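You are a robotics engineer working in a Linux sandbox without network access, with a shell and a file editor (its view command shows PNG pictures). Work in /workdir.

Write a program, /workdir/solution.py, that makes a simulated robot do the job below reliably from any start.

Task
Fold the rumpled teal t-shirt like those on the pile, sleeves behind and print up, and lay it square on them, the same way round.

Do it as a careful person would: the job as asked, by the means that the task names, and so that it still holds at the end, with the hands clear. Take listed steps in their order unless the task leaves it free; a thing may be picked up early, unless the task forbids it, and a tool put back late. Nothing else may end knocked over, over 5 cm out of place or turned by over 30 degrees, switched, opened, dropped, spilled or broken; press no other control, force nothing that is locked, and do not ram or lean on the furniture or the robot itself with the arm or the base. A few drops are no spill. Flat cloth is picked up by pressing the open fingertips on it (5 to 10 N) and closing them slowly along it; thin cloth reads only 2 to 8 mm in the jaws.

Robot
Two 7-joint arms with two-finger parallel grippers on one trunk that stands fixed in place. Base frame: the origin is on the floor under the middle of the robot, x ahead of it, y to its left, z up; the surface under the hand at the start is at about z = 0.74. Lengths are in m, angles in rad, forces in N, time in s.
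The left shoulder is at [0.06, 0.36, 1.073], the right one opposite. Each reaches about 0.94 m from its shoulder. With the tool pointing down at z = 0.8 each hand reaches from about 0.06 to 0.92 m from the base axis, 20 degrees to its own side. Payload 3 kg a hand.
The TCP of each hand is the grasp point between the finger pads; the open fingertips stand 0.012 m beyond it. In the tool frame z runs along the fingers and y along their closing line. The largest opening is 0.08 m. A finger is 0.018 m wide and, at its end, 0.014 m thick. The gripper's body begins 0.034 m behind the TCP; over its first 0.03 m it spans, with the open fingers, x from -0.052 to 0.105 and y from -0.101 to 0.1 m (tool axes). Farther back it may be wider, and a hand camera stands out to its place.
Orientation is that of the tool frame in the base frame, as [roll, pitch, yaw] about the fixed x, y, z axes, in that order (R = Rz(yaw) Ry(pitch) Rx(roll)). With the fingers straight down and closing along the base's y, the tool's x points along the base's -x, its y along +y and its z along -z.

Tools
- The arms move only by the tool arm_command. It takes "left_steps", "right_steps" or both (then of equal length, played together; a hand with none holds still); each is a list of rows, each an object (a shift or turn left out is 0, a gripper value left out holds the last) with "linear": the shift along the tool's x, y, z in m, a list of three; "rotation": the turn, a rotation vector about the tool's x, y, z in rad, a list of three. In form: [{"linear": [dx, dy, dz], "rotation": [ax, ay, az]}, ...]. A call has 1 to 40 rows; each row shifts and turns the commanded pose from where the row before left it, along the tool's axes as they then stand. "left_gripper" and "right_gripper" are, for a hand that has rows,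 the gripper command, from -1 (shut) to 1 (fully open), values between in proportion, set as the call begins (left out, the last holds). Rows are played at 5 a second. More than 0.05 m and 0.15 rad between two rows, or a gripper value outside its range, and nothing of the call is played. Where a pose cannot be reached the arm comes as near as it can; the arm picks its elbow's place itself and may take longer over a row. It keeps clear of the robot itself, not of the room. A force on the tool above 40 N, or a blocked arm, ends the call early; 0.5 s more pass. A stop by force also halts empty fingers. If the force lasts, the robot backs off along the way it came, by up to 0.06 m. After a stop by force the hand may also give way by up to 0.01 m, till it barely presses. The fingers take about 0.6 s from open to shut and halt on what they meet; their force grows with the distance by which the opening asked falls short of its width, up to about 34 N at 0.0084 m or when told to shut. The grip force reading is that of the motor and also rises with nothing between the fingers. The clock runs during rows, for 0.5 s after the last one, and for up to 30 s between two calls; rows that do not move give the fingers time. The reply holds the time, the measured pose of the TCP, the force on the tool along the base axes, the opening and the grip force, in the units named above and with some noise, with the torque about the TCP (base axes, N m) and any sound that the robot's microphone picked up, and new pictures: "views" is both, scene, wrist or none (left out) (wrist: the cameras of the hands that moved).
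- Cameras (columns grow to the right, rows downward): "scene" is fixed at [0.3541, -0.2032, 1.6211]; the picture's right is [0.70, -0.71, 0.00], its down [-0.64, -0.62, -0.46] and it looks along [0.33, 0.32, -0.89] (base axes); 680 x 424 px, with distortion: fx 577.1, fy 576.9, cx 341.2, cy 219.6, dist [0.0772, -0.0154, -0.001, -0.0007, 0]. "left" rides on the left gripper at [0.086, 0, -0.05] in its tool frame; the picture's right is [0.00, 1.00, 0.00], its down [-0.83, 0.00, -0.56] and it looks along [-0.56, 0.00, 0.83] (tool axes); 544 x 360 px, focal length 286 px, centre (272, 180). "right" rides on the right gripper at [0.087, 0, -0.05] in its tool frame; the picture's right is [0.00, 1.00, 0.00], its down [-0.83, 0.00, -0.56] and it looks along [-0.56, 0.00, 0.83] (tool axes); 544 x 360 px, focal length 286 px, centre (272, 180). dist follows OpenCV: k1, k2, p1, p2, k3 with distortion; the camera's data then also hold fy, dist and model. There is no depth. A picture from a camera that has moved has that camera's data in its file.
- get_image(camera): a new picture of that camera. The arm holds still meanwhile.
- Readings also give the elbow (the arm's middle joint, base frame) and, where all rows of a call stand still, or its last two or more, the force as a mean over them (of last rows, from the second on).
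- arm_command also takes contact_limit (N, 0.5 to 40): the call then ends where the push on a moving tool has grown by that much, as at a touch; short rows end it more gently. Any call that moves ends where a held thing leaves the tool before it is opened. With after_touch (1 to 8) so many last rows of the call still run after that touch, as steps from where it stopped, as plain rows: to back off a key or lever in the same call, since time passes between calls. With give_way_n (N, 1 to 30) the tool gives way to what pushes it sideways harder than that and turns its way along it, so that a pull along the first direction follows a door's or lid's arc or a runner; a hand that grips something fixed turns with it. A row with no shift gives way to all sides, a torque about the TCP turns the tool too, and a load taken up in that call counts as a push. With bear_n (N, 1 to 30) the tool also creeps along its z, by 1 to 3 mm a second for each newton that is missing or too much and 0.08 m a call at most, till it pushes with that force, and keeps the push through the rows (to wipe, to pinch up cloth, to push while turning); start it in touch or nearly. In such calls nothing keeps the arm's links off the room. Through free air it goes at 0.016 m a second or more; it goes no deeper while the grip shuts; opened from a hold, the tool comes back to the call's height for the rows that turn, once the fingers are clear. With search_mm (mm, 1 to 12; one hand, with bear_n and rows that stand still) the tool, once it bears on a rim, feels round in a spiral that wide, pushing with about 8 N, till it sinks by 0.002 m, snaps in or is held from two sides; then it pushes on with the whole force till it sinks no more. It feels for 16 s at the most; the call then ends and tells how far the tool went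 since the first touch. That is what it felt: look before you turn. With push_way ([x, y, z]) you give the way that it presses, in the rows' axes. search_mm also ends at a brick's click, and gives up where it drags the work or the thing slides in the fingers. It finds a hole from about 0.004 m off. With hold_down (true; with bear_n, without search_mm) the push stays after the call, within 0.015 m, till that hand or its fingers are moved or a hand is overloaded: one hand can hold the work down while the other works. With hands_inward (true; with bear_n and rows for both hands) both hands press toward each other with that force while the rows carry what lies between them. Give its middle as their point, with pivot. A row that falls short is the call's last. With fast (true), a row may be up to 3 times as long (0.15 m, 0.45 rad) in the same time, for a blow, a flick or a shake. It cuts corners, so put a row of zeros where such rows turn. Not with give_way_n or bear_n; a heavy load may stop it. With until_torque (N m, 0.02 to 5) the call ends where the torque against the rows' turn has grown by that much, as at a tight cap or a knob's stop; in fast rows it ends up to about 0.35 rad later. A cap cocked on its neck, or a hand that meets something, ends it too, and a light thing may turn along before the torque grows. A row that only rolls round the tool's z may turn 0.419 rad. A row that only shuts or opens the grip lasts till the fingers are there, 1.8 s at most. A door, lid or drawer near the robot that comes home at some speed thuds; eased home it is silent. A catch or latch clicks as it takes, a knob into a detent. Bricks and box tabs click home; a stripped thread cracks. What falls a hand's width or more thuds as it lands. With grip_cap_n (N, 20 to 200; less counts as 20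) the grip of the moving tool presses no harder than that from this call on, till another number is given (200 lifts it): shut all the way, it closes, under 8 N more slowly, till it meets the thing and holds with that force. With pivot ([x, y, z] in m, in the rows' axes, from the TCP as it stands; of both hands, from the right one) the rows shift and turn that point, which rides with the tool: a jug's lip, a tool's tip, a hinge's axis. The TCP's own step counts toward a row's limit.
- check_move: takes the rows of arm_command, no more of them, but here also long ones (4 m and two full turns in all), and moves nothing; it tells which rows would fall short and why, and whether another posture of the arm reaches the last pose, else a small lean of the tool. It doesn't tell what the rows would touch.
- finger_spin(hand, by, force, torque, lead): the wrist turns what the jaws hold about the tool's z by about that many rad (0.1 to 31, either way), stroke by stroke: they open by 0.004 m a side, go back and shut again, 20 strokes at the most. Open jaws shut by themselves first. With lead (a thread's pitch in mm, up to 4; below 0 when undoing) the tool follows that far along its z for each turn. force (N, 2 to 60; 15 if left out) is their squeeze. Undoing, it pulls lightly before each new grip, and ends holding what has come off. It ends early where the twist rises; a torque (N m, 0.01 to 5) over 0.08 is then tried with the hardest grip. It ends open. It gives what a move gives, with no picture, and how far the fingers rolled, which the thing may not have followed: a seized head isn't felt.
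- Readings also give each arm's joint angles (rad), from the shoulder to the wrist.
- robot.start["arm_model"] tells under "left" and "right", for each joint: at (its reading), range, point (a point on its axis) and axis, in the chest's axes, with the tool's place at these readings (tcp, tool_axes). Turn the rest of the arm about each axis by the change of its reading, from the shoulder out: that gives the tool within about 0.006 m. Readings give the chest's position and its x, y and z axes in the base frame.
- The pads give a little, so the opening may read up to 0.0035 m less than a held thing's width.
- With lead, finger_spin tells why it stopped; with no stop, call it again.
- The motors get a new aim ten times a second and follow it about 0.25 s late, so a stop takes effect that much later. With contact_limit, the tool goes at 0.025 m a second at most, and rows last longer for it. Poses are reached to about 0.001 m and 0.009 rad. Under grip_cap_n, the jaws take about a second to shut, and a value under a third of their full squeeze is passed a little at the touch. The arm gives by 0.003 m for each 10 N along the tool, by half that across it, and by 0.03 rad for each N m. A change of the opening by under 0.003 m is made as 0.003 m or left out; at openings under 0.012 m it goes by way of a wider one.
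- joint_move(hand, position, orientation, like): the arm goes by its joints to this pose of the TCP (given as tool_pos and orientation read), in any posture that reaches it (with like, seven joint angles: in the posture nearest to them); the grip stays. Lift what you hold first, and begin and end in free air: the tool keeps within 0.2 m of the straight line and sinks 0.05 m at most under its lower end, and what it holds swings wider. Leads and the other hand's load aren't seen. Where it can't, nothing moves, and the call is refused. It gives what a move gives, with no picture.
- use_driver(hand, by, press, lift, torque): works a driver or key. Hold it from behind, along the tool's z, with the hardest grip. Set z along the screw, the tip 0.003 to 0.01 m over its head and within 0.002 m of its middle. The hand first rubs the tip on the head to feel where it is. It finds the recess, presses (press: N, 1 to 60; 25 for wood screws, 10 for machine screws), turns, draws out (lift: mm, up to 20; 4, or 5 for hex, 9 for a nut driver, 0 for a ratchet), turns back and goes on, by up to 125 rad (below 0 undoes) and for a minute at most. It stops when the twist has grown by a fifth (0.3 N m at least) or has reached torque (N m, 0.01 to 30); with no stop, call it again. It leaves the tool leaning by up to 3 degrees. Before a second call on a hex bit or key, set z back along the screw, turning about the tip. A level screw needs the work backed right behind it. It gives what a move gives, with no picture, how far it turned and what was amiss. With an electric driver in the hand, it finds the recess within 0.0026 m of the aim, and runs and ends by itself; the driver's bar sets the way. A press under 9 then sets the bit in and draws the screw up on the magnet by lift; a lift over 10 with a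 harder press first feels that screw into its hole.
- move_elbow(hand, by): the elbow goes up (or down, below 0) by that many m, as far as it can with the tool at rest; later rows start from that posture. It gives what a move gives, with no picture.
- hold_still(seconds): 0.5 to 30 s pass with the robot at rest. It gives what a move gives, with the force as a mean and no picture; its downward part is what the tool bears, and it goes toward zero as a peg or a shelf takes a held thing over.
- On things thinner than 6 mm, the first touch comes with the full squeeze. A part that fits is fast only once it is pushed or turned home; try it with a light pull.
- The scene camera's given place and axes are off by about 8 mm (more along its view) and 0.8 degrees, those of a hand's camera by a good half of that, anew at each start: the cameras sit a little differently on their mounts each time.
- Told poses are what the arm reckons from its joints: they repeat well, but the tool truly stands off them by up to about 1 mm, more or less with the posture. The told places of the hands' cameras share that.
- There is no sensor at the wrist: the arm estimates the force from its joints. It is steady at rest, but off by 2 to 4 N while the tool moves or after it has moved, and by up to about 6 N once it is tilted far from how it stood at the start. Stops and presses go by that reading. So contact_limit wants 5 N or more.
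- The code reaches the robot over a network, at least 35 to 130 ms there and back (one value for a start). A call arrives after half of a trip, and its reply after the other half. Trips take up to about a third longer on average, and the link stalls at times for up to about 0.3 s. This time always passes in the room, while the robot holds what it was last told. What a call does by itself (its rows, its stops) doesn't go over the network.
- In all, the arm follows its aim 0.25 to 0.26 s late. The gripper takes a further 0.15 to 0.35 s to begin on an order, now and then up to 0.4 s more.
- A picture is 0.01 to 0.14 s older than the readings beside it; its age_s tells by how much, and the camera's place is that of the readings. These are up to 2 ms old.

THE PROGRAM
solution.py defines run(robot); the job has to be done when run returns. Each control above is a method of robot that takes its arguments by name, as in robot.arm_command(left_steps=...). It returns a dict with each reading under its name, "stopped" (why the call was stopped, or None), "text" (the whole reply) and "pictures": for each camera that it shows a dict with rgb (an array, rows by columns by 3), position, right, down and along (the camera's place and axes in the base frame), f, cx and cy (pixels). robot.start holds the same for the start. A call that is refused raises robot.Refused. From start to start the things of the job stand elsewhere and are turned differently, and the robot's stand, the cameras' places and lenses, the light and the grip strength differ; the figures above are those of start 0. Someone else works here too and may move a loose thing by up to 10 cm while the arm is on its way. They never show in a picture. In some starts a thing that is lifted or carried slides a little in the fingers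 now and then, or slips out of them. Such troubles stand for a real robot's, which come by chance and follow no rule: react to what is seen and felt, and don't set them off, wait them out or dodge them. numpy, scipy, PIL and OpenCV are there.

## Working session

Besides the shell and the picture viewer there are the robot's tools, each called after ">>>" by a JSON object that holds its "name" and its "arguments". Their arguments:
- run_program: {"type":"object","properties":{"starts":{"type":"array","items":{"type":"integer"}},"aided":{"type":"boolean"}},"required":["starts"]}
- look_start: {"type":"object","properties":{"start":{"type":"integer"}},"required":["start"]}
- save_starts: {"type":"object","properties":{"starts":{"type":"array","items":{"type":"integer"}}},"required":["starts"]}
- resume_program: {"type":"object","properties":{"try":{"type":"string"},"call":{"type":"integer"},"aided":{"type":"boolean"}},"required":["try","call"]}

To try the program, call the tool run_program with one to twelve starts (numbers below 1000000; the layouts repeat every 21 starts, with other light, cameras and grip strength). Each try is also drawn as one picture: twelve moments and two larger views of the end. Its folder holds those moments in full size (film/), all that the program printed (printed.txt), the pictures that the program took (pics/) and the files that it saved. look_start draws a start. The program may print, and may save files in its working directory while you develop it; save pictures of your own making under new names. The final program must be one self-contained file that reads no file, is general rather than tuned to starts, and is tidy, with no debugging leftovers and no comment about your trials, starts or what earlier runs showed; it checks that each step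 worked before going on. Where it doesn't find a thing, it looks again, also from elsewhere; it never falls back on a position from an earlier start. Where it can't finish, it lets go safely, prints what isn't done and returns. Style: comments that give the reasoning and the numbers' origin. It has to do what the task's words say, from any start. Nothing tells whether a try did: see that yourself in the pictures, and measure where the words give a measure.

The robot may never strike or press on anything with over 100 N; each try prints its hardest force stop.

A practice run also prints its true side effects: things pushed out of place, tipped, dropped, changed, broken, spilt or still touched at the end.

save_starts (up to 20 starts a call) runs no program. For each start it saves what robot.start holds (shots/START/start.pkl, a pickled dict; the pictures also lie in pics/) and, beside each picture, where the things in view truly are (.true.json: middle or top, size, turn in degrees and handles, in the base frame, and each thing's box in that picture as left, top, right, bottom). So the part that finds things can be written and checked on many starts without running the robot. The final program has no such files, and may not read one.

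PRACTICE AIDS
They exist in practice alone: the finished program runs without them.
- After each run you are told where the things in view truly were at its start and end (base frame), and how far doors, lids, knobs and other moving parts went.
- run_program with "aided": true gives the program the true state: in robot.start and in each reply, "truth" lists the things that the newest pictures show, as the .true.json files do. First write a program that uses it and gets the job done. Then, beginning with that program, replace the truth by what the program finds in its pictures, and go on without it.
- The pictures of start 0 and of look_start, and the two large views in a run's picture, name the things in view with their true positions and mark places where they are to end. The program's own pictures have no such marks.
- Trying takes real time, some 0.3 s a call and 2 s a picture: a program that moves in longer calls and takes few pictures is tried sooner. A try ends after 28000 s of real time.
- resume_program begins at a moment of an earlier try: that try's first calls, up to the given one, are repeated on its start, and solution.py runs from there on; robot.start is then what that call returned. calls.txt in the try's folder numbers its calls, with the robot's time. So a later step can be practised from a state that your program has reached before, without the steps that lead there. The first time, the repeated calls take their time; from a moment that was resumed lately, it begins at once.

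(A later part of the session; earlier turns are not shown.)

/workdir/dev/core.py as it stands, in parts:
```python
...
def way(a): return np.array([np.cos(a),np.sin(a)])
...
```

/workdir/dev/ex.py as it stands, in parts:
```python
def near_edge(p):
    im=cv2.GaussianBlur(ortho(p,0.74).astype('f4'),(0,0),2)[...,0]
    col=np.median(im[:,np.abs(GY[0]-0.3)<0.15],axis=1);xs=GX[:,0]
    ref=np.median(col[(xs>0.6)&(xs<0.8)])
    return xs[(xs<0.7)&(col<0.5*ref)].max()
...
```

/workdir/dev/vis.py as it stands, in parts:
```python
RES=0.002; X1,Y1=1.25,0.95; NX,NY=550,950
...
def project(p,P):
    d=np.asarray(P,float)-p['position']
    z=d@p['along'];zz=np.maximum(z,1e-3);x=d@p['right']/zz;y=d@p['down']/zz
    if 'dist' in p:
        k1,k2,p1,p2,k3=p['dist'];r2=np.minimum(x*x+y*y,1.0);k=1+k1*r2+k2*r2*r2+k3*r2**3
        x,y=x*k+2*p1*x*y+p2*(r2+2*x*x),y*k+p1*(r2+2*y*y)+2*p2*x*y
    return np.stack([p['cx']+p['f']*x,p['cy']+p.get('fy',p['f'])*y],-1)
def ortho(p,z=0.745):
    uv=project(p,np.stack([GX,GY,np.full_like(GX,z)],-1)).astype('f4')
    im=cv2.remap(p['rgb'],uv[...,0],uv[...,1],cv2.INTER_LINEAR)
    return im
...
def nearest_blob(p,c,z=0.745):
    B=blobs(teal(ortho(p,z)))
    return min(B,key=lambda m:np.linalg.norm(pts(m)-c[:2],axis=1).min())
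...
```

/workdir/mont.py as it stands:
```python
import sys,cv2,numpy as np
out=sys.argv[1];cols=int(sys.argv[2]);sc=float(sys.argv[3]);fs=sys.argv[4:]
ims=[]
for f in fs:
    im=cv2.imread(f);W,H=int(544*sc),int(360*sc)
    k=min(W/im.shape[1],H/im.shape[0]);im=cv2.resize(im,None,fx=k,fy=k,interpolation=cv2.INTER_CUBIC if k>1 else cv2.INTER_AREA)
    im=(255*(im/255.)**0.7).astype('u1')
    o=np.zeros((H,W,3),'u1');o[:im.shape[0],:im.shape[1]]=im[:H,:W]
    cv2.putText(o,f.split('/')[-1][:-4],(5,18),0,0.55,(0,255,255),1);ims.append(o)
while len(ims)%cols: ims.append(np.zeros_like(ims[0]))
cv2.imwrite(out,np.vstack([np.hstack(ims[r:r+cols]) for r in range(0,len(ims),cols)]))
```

View /workdir/m.png

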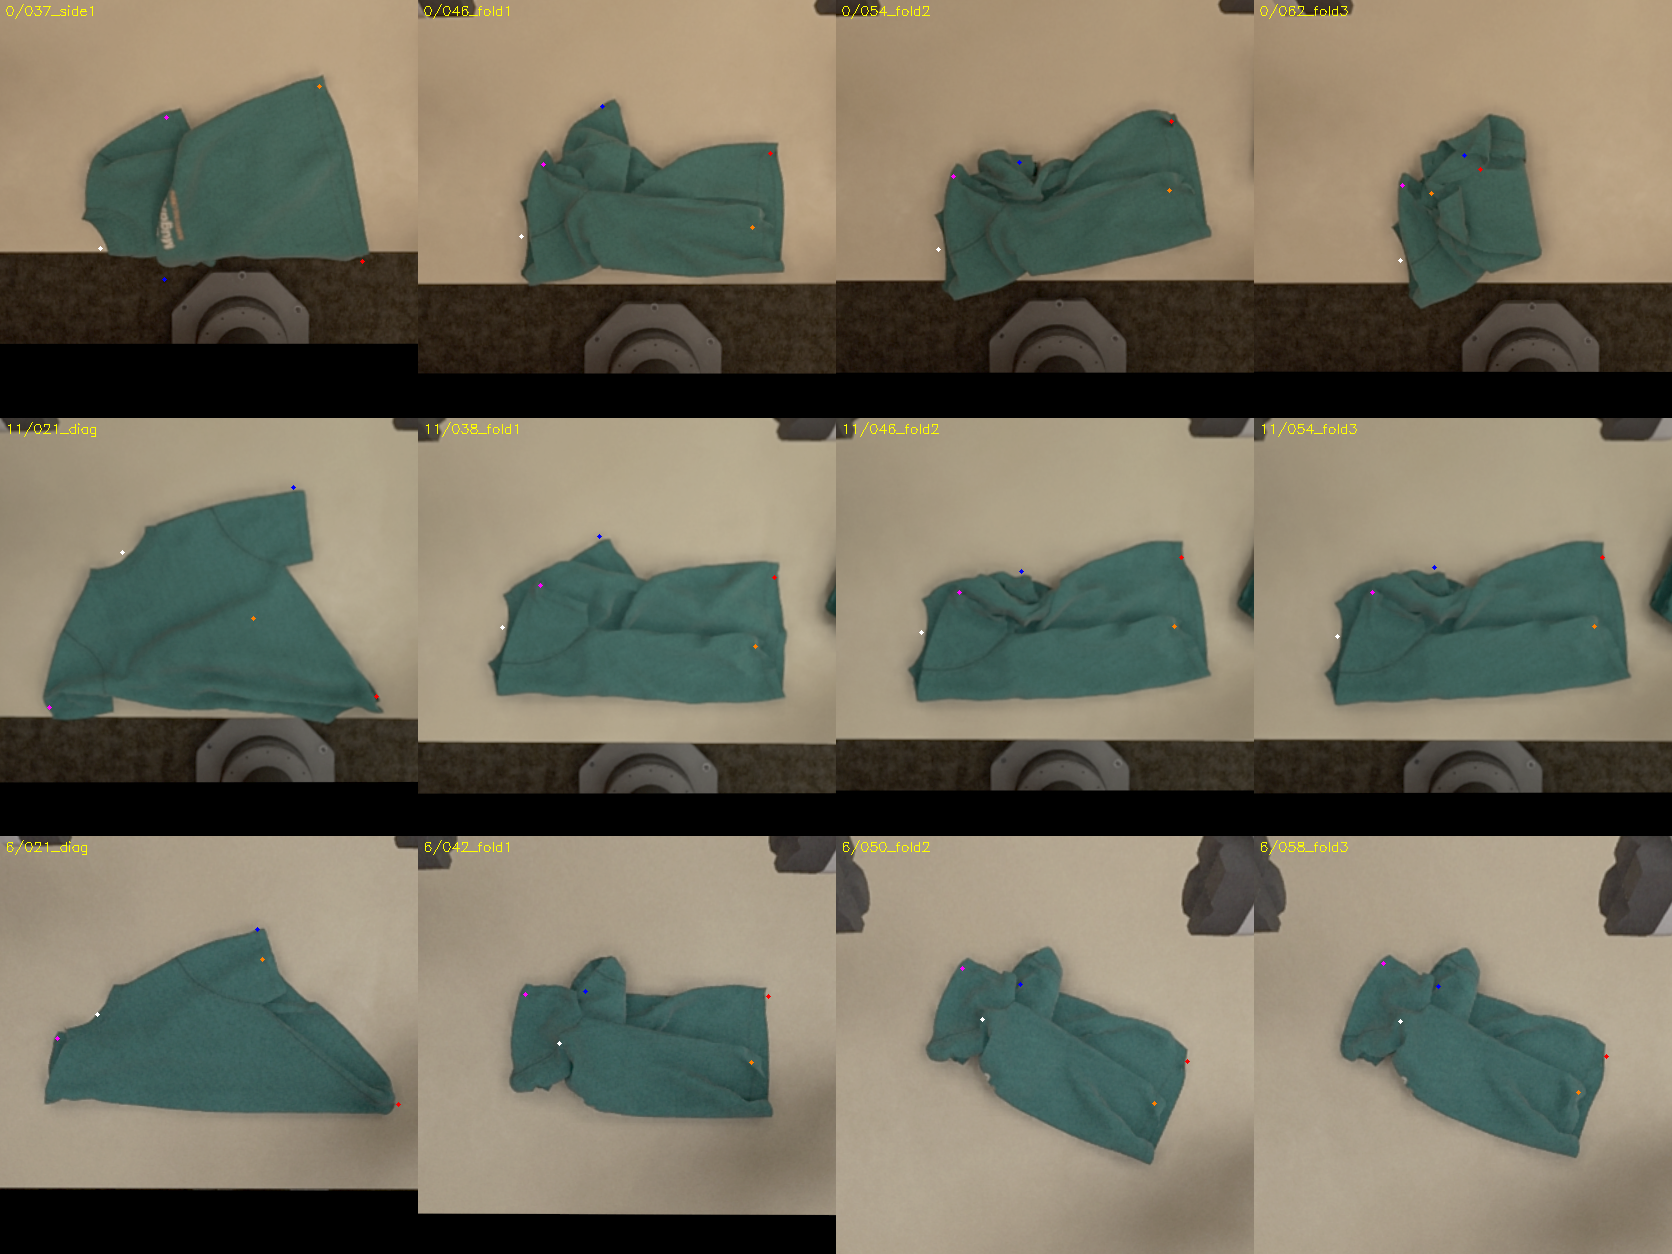

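```bash
cd /workdir && python3 crop.py 4 0.32 1.4 '010_start*/*_diag' && cp m.png m_o.png && python3 show.py 010 0.9 '*_tip2' && cat > /tmp/a.py <<'E'
import sys,glob,os
os.chdir('/workdir');sys.path.insert(0,'dev')
exec(open('dev/base.py').read());exec(open('dev/vis.py').read())
for f in ['010_start3/021_diag','010_start3/029_side0','010_start11/021_diag','010_start17/021_diag','010_start9/031_side0','010_start6/021_diag']:
    D=pickle.load(open('runs/'+f+'.pkl','rb'));T=[t for t in D['truth'] if t['name']=='teal t-shirt'][0]
    m=nearest_blob(D['pic'],np.array(T['centre']),0.743)
    c=max(cv2.findContours(m.astype('u1'),0,1)[0],key=len)
    a=cv2.approxPolyDP(c,2.0,True)[:,0]
    P=np.c_[X1-a[:,1]*RES,Y1-a[:,0]*RES]
    print(f,T['own_corners'],T['neck']);print(np.round(P,3).tolist())
E
python3 /tmp/a.py
```

```text
010_start3/021_diag [[0.425, -0.113, 0.744], [0.509, 0.057, 0.744], [0.411, 0.369, 0.742], [0.725, 0.005, 0.748]] [0.631, 0.246, 0.742]
[[0.406, -0.14], [0.468, -0.092], [0.506, -0.072], [0.616, 0.006], [0.63, -0.03], [0.726, -0.018], [0.712, 0.088], [0.684, 0.162], [0.676, 0.204], [0.652, 0.214], [0.628, 0.236], [0.616, 0.256], [0.61, 0.284], [0.492, 0.34], [0.416, 0.36], [0.402, 0.36], [0.402, 0.278], [0.428, 0.266], [0.432, 0.252], [0.412, 0.152], [0.396, -0.08], [0.406, -0.09], [0.398, -0.108], [0.398, -0.134]]
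010_start3/029_side0 [[0.427, -0.114, 0.742], [0.513, 0.048, 0.744], [0.441, 0.367, 0.743], [0.739, -0.019, 0.746]] [0.652, 0.228, 0.742]
[[0.734, -0.04], [0.74, -0.032], [0.738, 0.01], [0.694, 0.184], [0.652, 0.214], [0.638, 0.24], [0.636, 0.264], [0.518, 0.33], [0.432, 0.356], [0.418, 0.266], [0.444, 0.256], [0.45, 0.246], [0.43, 0.184], [0.412, 0.086], [0.394, -0.09], [0.406, -0.102], [0.398, -0.11], [0.402, -0.124], [0.412, -0.134], [0.422, -0.134], [0.434, -0.126], [0.46, -0.122], [0.628, -0.01], [0.636, -0.014], [0.646, -0.046]]
010_start11/021_diag [[0.411, -0.106, 0.748], [0.522, 0.069, 0.748], [0.395, 0.361, 0.745], [0.709, 0.013, 0.748]] [0.617, 0.256, 0.742]
[[0.702, -0.002], [0.688, 0.108], [0.654, 0.218], [0.602, 0.258], [0.592, 0.3], [0.462, 0.358], [0.402, 0.368], [0.38, 0.356], [0.378, 0.318], [0.39, 0.276], [0.412, 0.27], [0.394, 0.18], [0.39, 0.034], [0.372, -0.032], [0.398, -0.074], [0.39, -0.108], [0.422, -0.1], [0.594, 0.024], [0.6, 0.02], [0.608, -0.012]]
010_start17/021_diag [[0.417, -0.161, 0.742], [0.589, 0.043, 0.742], [0.423, 0.356, 0.741], [0.7, -0.038, 0.742]] [0.641, 0.211, 0.743]
[[0.416, -0.156], [0.476, -0.096], [0.586, -0.018], [0.594, -0.024], [0.604, -0.056], [0.69, -0.048], [0.696, -0.024], [0.69, 0.052], [0.674, 0.11], [0.666, 0.182], [0.624, 0.226], [0.614, 0.26], [0.586, 0.27], [0.488, 0.334], [0.438, 0.354], [0.406, 0.358], [0.404, 0.264], [0.432, 0.254], [0.424, 0.048], [0.406, -0.112], [0.406, -0.156]]
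010_start9/031_side0 [[0.375, -0.087, 0.734], [0.637, -0.093, 0.742], [0.595, 0.137, 0.741], [0.364, 0.219, 0.622]] [0.514, 0.265, 0.742]
[[0.64, -0.1], [0.648, -0.032], [0.644, 0.146], [0.636, 0.16], [0.618, 0.172], [0.628, 0.206], [0.624, 0.222], [0.564, 0.27], [0.514, 0.262], [0.484, 0.27], [0.462, 0.286], [0.378, 0.27], [0.372, 0.258], [0.368, 0.182], [0.374, 0.086], [0.372, -0.002], [0.36, -0.068], [0.366, -0.09], [0.376, -0.1], [0.454, -0.104]]
010_start6/021_diag [[0.409, -0.137, 0.742], [0.616, 0.058, 0.749], [0.503, 0.35, 0.747], [0.659, 0.065, 0.746]] [0.538, 0.294, 0.742]
[[0.426, -0.128], [0.45, -0.12], [0.516, -0.062], [0.552, -0.022], [0.556, -0.004], [0.586, 0.028], [0.658, 0.056], [0.64, 0.134], [0.58, 0.252], [0.578, 0.27], [0.554, 0.28], [0.528, 0.302], [0.508, 0.352], [0.414, 0.368], [0.42, 0.302], [0.412, 0.272], [0.4, 0.138], [0.398, -0.122], [0.406, -0.128]]
```

View /workdir/m_o.png

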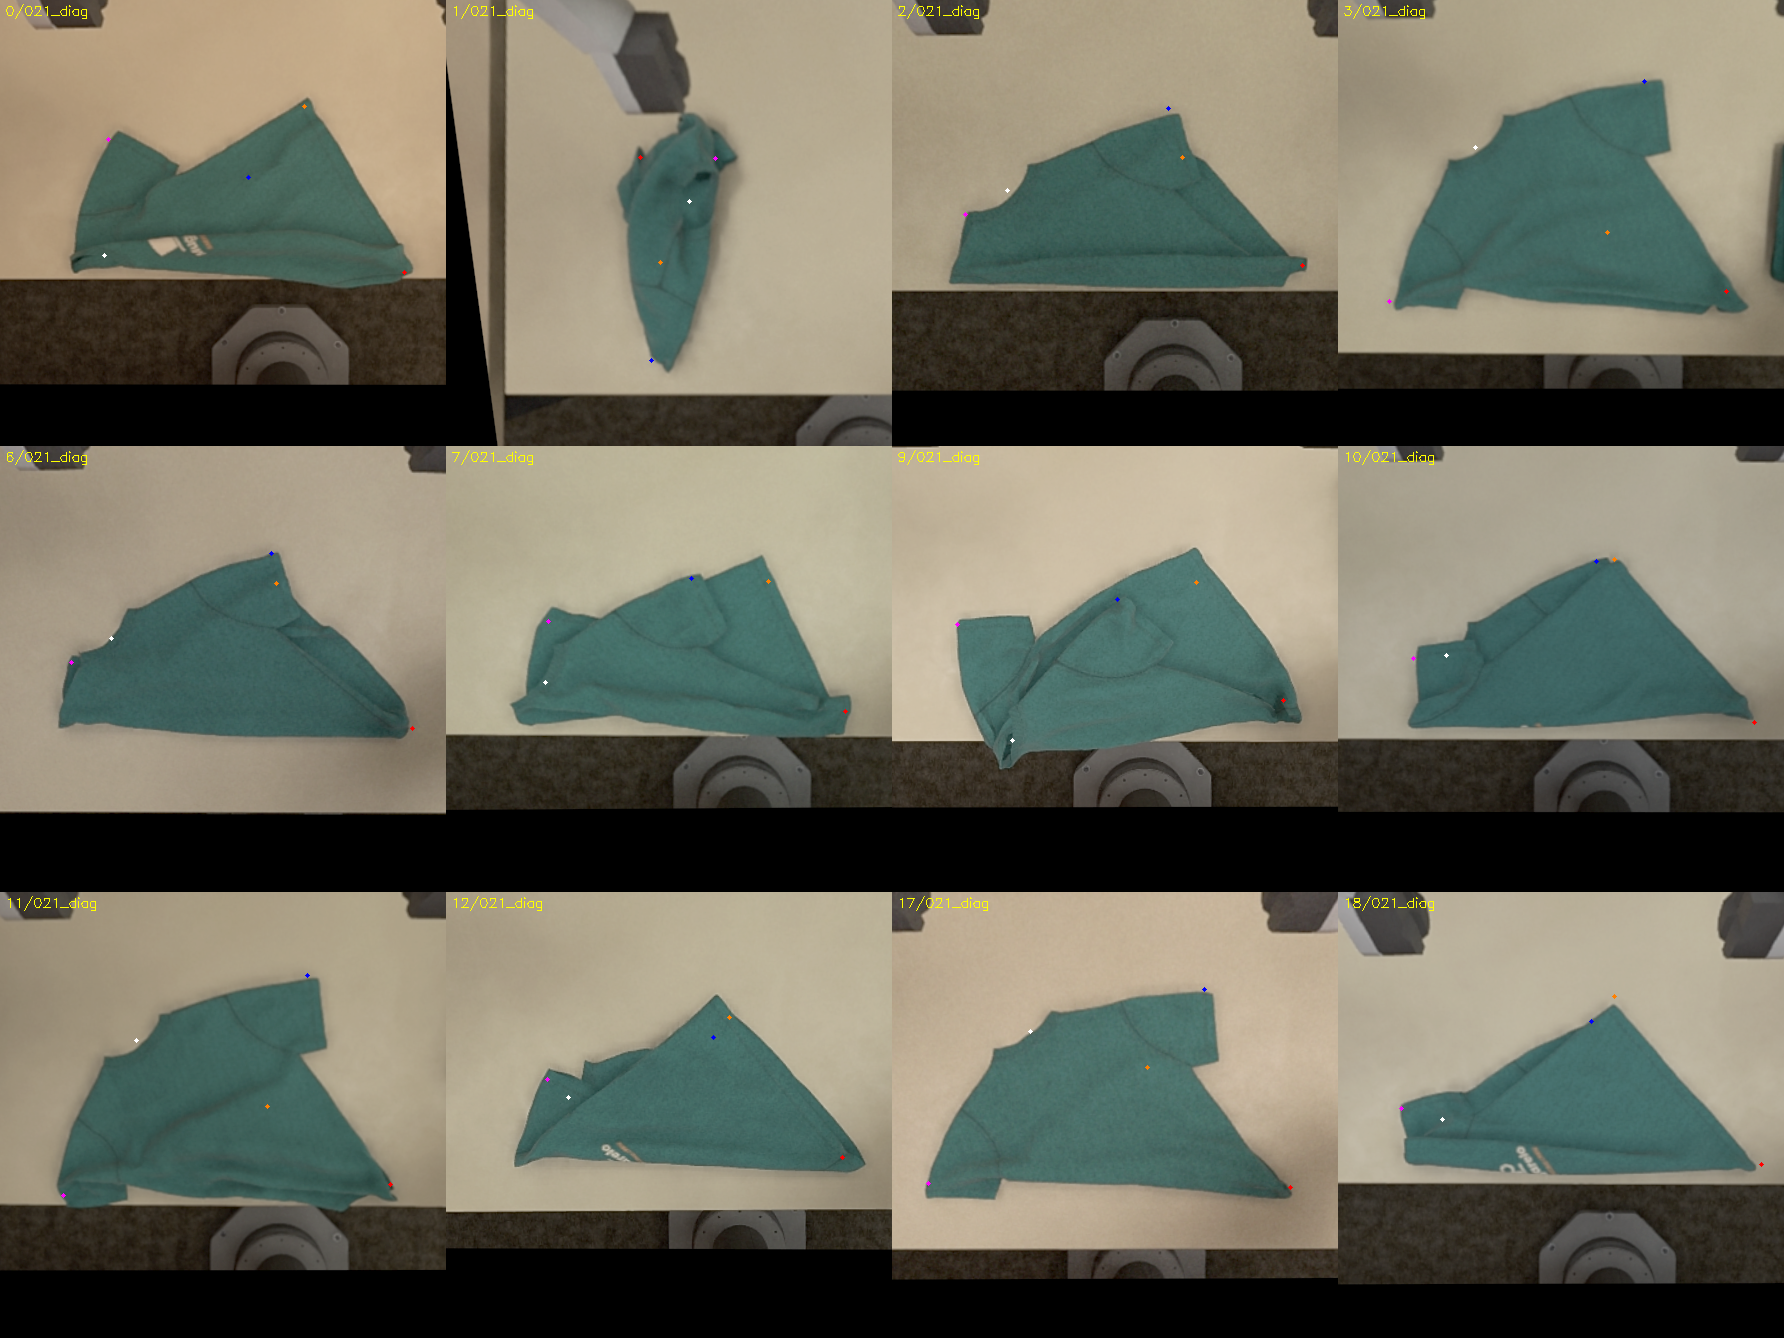

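View /workdir/m.png

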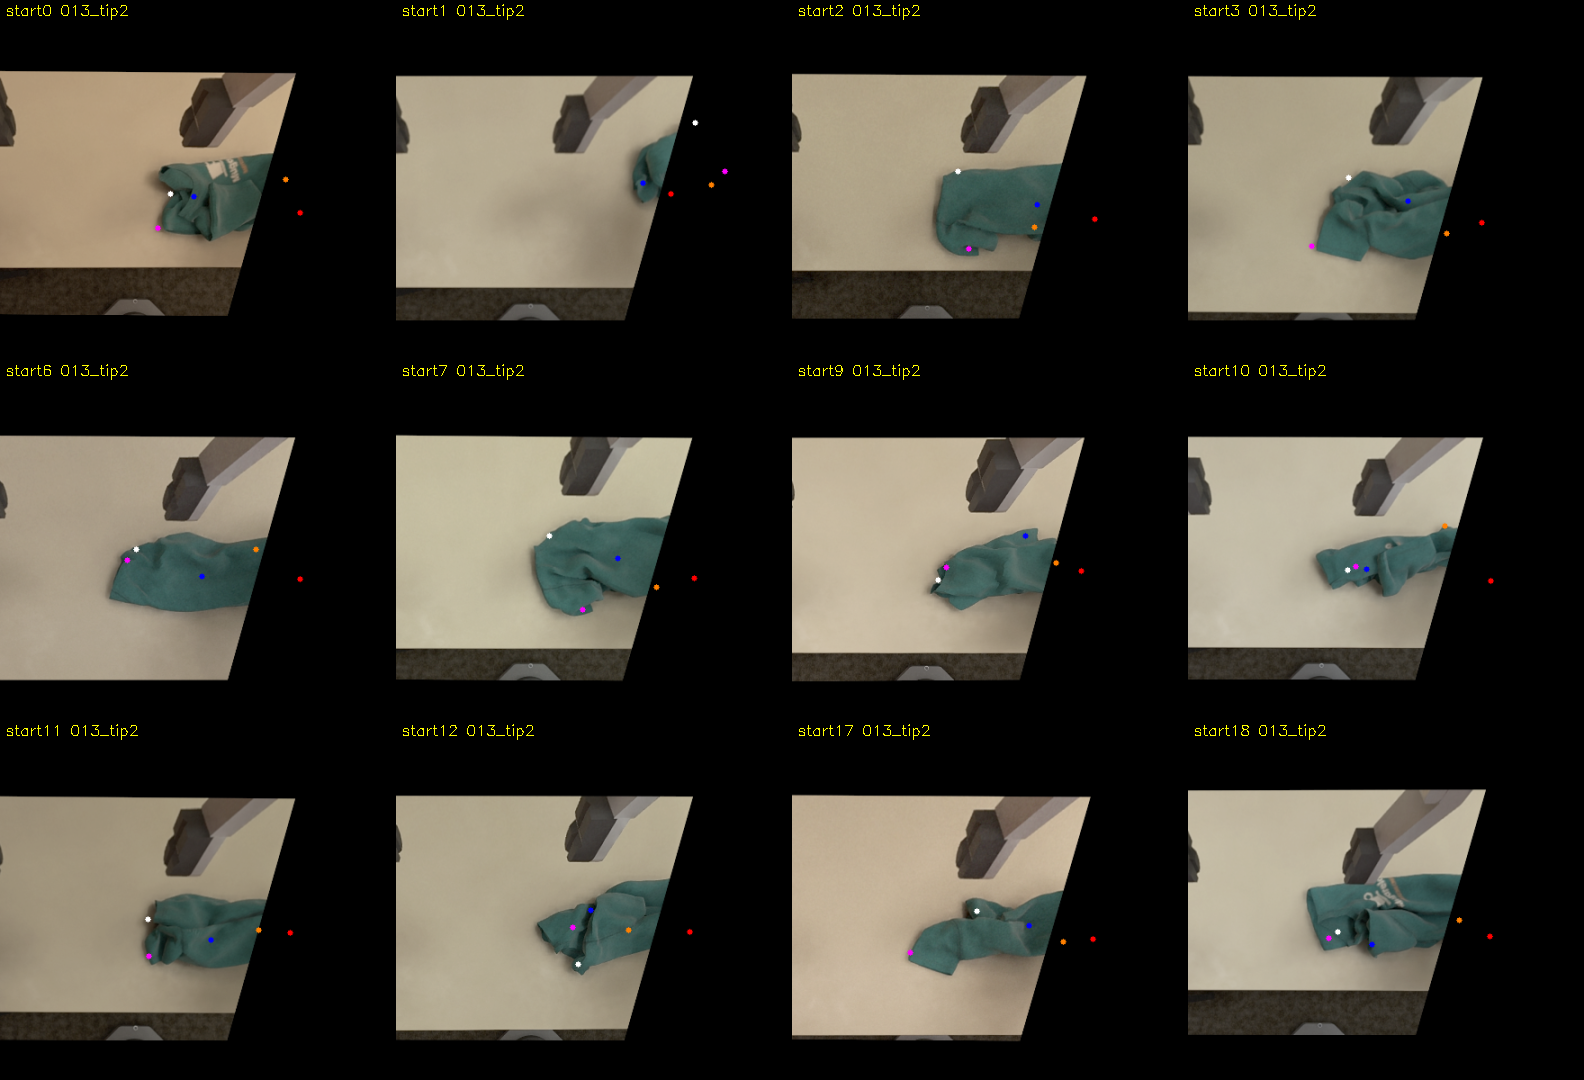

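```bash
cd /workdir && cat > /tmp/lay.py <<'E'
import sys,glob,os,json
os.chdir('/workdir');sys.path.insert(0,'dev')
exec(open('dev/core.py').read());exec(open('dev/vis.py').read());exec(open('dev/ex.py').read())
for s in range(20):
    T={}
    for f in glob.glob('shots/%d/**/*.true.json'%s,recursive=True):
        J=json.load(open(f));J=J if isinstance(J,list) else J.get('things',J)
        for t in J: T[(t['name'],round(t['centre'][2],2) if 'centre' in t else 0)]=t
    h=[t for k,t in T.items() if k[0]=='teal t-shirt'];p=[t for k,t in T.items() if k[0].startswith('folded') and k[1]>0.76]
    S=pickle.load(open('shots/%d/start.pkl'%s,'rb'))
    e=[]
    for f in glob.glob('runs/*_start%d/sl.pkl'%s):
        D=pickle.load(open(f,'rb'))
        try: e.append(round(near_edge(D['pic']),3))
        except Exception as x: pass
    print(s,'heap',h and h[0]['centre'][:2],'pile',p and (p[0]['centre'][:2],p[0]['yaw']+90),'edge',e,'L',S['left_tool_pos'],'R',S['right_tool_pos'],[k[0] for k in T if 't-shirt' not in k[0]])
E
python3 /tmp/lay.py; ls runs | grep 006 | tr '\n' ' '
```

```text
0 heap [0.685, -0.023] pile ([0.669, -0.326], -8.0) edge [np.float64(0.436)] L [0.6594, 0.2024, 1.043] R [0.5202, -0.2727, 1.073] []
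1 heap [0.66, -0.145] pile ([0.561, -0.347], 10.0) edge [np.float64(0.388)] L [0.5248, 0.1646, 1.02] R [0.5288, -0.3922, 1.0844] []
2 heap [0.665, -0.011] pile ([0.662, -0.359], -8.0) edge [np.float64(0.424)] L [0.598, 0.1894, 1.0075] R [0.4736, -0.2398, 1.0968] []
3 heap [0.582, 0.087] pile ([0.531, -0.257], -5.0) edge [np.float64(0.332)] L [0.5372, 0.2342, 1.0004] R [0.5806, -0.2272, 1.061] []
4 heap [0.453, 0.389] pile ([0.561, 0.026], 14.0) edge [np.float64(0.484)] L [0.3919, 0.5456, 1.0011] R [0.5242, 0.003, 1.036] []
5 heap [0.633, 0.028] pile ([0.678, -0.285], -8.0) edge [np.float64(0.48)] L [0.6604, 0.2161, 1.0925] R [0.5888, -0.3065, 1.0592] []
6 heap [0.517, 0.002] pile ([0.516, -0.425], -18.0) edge [np.float64(0.286)] L [0.5598, 0.1631, 1.0751] R [0.5517, -0.2928, 1.0259] []
7 heap [0.584, -0.029] pile ([0.634, -0.34], -30.0) edge [np.float64(0.388)] L [0.5619, 0.2067, 1.0215] R [0.6175, -0.2702, 1.0904] []
8 heap [0.571, 0.121] pile ([0.589, -0.179], 20.0) edge [np.float64(0.332)] L [0.4332, 0.3437, 1.0015] R [0.672, -0.1162, 1.0172] []
9 heap [0.644, -0.048] pile ([0.677, -0.333], 5.0) edge [] L [0.5682, 0.26, 1.0163] R [0.5126, -0.1649, 1.0956] []
10 heap [0.576, -0.038] pile ([0.618, -0.418], 0.0) edge [] L [0.5946, 0.1309, 1.05] R [0.6043, -0.3218, 1.002] []
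11 heap [0.622, -0.077] pile ([0.624, -0.315], -25.0) edge [] L [0.5145, 0.1175, 1.0544] R [0.5028, -0.2202, 1.0206] []
12 heap [0.543, 0.0] pile ([0.552, -0.331], 0.0) edge [] L [0.5723, 0.2866, 1.0766] R [0.6524, -0.2478, 1.001] []
13 heap [0.421, 0.004] pile ([0.466, -0.256], 28.0) edge [np.float64(0.236)] L [0.6384, 0.2211, 1.0498] R [0.4517, -0.2449, 1.0493] []
14 heap [0.64, 0.071] pile ([0.618, -0.218], -22.0) edge [np.float64(0.378)] L [0.5615, 0.252, 1.0043] R [0.6015, -0.1357, 1.0477] []
15 heap [0.548, 0.021] pile ([0.673, -0.225], -20.0) edge [] L [0.5009, 0.2967, 1.093] R [0.4938, -0.1836, 1.0554] []
16 heap [0.699, -0.096] pile ([0.71, -0.412], -2.0) edge [np.float64(0.482)] L [0.653, 0.2235, 1.0937] R [0.5829, -0.2925, 1.0628] []
17 heap [0.57, -0.16] pile ([0.595, -0.428], 16.0) edge [] L [0.5073, 0.1411, 1.1011] R [0.5519, -0.3393, 1.0851] []
18 heap [0.679, -0.076] pile ([0.598, -0.38], 6.0) edge [] L [0.5728, 0.1891, 1.0155] R [0.6417, -0.2742, 1.0816] []
19 heap [0.583, -0.004] pile ([0.591, -0.217], 11.0) edge [] L [0.4718, 0.2164, 1.0664] R [0.5654, -0.1341, 1.0141] []
006_start0 006_start1 006_start13 006_start14 006_start16 006_start2 006_start3 006_start4 006_start5 006_start6 006_start7 006_start8 
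```

```bash
cd /workdir && ls runs/010_start11/film | head -20; grep -h "stopped" runs/010_*/log.txt | cut -c1-200; python3 mont.py m.png 3 1 runs/010_start11/film/*0[2-7]*.png
```

```text
00_0s.png
01_13s.png
02_25s.png
03_34s.png
04_48s.png
05_59s.png
06_74s.png
07_89s.png
08_105s.png
09_111s.png
10_128s.png
11_144s.png
8 t=18.8 L [0.525 0.536 1.098] w0.0 g19 fz1 R [ 0.676 -0.389  0.792] w30.1 g0 fz0 stopped in row 14 (right hand): the force on the tool passed its limit real 8
32 t=87.7 L [0.583 0.338 0.813] w26.4 g0 fz0 R [0.699 0.259 0.798] w26.0 g0 fz-0 stopped in row 17 (left hand): the force on the tool passed its limit  real 14
54 t=137.7 L [0.688 0.053 0.865] w25.7 g0 fz-1 R [ 0.481 -0.096  0.838] w25.7 g0 fz-1 stopped in row 10 (left hand): the arm was blocked (arm near the other real 5
57 t=141.7 L [0.672 0.045 0.851] w0.0 g18 fz1 R [ 0.488 -0.096  0.822] w0.0 g18 fz0 stopped in row 3 (left hand): the arm was blocked (arm near the other  real 2
32 t=86.5 L [ 0.493 -0.023  0.866] w25.8 g0 fz-1 R [ 0.594 -0.128  0.827] w25.8 g0 fz1 stopped in row 11 (left hand): the force on the tool passed its limit  real 6
42 t=104.3 L [ 0.495 -0.019  0.866] w25.8 g0 fz0 R [ 0.6   -0.122  0.825] w25.8 g0 fz0 stopped in row 11 (left hand): the force on the tool passed its limit  real 4
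30 t=90.2 L [0.657 0.12  0.773] w26.4 g0 fz0 R [ 0.649 -0.076  0.754] w26.6 g0 fz2 stopped in row 13 (right hand): the force on the tool passed its limit real 7
39 t=118.3 L [ 0.701 -0.089  0.895] w26.0 g0 fz-2 R [ 0.497 -0.179  0.851] w26.0 g0 fz-2 stopped in row 10 (left hand): the arm was blocked (arm near the other real 4
42 t=125.1 L [ 0.713 -0.095  0.767] w0.0 g25 fz-0 R [ 0.653 -0.264  0.85 ] w0.0 g26 fz-2 stopped in row 12 (left hand): the force on the tool passed its limit  real 21
57 t=154.6 L [ 0.797 -0.046  0.775] w1.8 g33 fz0 R [ 0.63  -0.142  0.765] w3.4 g34 fz3 stopped in row 3 (left hand): the arm was blocked (arm near the other  real 20
25 t=76.4 L [0.711 0.013 0.847] w4.7 g9 fz1 R [ 0.433 -0.095  0.848] w0.0 g34 fz1 stopped in row 3 (right hand): the held thing left the tool; the comma real 16
38 t=108.6 L [0.582 0.078 0.925] w25.7 g0 fz-0 R [ 0.579 -0.125  0.87 ] w26.1 g0 fz3 stopped in row 9 (left hand): the force on the tool passed its limit a real 4
47 t=130.8 L [0.591 0.093 0.891] w25.4 g0 fz1 R [ 0.595 -0.108  0.839] w25.7 g0 fz1 stopped in row 10 (left hand): the force on the tool passed its limit  real 2
50 t=136.2 L [0.559 0.087 0.787] w0.0 g34 fz0 R [ 0.593 -0.111  0.757] w0.0 g0 fz2 stopped in row 7 (right hand): the force on the tool passed its limit  real 8
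35 t=90.0 L [0.626 0.124 0.902] w2.8 g40 fz2 R [ 0.628 -0.085  0.888] w1.7 g40 fz0 stopped in row 6 (right hand): the force on the tool passed its limit  real 18
53 t=138.1 L [0.269 0.043 0.754] w26.6 g0 fz-0 R [ 0.43  -0.068  0.753] w26.0 g0 fz-1 stopped in row 16 (right hand): the force on the tool passed its limit real 20
57 t=148.1 L [ 0.329 -0.022  0.738] w0.0 g27 fz-2 R [ 0.526 -0.134  0.752] w10.1 g0 fz-0 stopped in row 9 (right hand): the force on the tool passed its limit  real 13
58 t=149.2 L [ 0.329 -0.021  0.739] w30.0 g0 fz-0 R [ 0.526 -0.134  0.752] w30.0 g0 fz0 stopped in row 1 (right hand): the force on the tool passed its limit  real 5
36 t=104.4 L [0.76  0.194 1.324] w2.0 g35 fz-7 R [ 0.754 -0.085  1.246] w2.9 g34 fz7 stopped in row 3 (right hand): the force on the tool passed its limit  real 8
37 t=106.9 L [0.693 0.193 1.199] w2.0 g34 fz-5 R [ 0.715 -0.085  1.123] w2.9 g34 fz9 stopped in row 10 (right hand): the force on the tool passed its limit real 16
52 t=144.3 L [0.603 0.1   1.201] w79.8 g0 fz1 R [ 0.708 -0.423  0.794] w30.4 g0 fz1 stopped in row 10 (right hand): the force on the tool passed its limit real 14
55 t=147.7 L [0.602 0.1   1.201] w79.8 g0 fz0 R [ 0.709 -0.405  0.793] w9.9 g0 fz1 stopped in row 3 (right hand): the force on the tool passed its limit  real 6
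```

View /workdir/runs/010_start11/film.png

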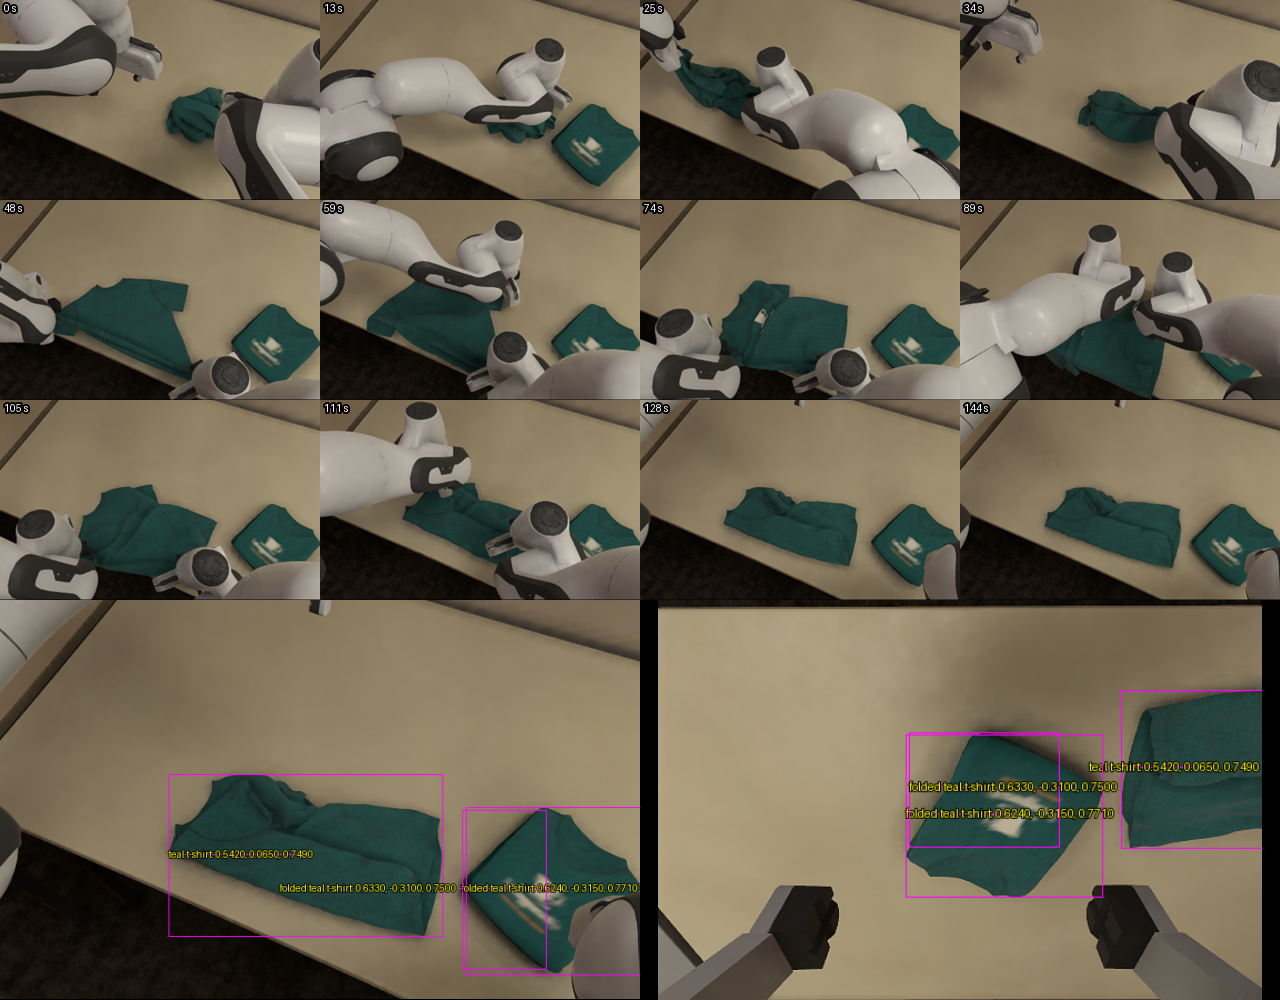

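```bash
cd /workdir && cat > /tmp/b.py <<'E'
import sys,glob,os
os.chdir('/workdir');sys.path.insert(0,'dev')
exec(open('dev/core.py').read());exec(open('dev/vis.py').read())
ims=[]
for d in sorted(glob.glob('runs/006_*'))[:12]:
    D=pickle.load(open(d+'/pr.pkl','rb'));T=[t for t in D['truth'] if t['name'].startswith('folded') and t['centre'][2]>0.76][0]
    a=np.radians(T['yaw']+90);c=np.array(T['centre'][:2]);n=150;r=0.001
    U,V=np.meshgrid(-r*np.arange(-n,n),-r*np.arange(-n,n),indexing='ij')
    P=c+U[...,None]*way(a)+V[...,None]*way(a+np.pi/2)
    uv=project(D['pic'],np.dstack([P,np.full_like(U,0.782)])).astype('f4')
    im=cv2.remap(D['pic']['rgb'],uv[...,0],uv[...,1],cv2.INTER_LINEAR)[...,::-1].copy()
    cv2.rectangle(im,(n-94,n-114),(n+94,n+114),(0,255,255));cv2.putText(im,d[9:],(5,15),0,0.5,(0,0,255))
    ims.append(im)
print(D['pic']['position'],D['pic']['along'])
cv2.imwrite('m.png',np.vstack([np.hstack(ims[i:i+6]) for i in (0,6)]))
ims=[]
for s in (4,5,8,13,1,16):
    for n in ('sl','sr'):
        D=pickle.load(open('runs/006_start%d/%s.pkl'%(s,n),'rb'));ims.append(cv2.resize(ortho(D['pic'],0.74)[...,::-1],None,fx=0.5,fy=0.5,interpolation=cv2.INTER_AREA))
cv2.imwrite('m_o.png',np.vstack([np.hstack(ims[i:i+4]) for i in (0,4,8)]))
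E
python3 /tmp/b.py
```

```text
[ 0.499 -0.18   1.081] [ 0.189 -0.001 -0.982]
```

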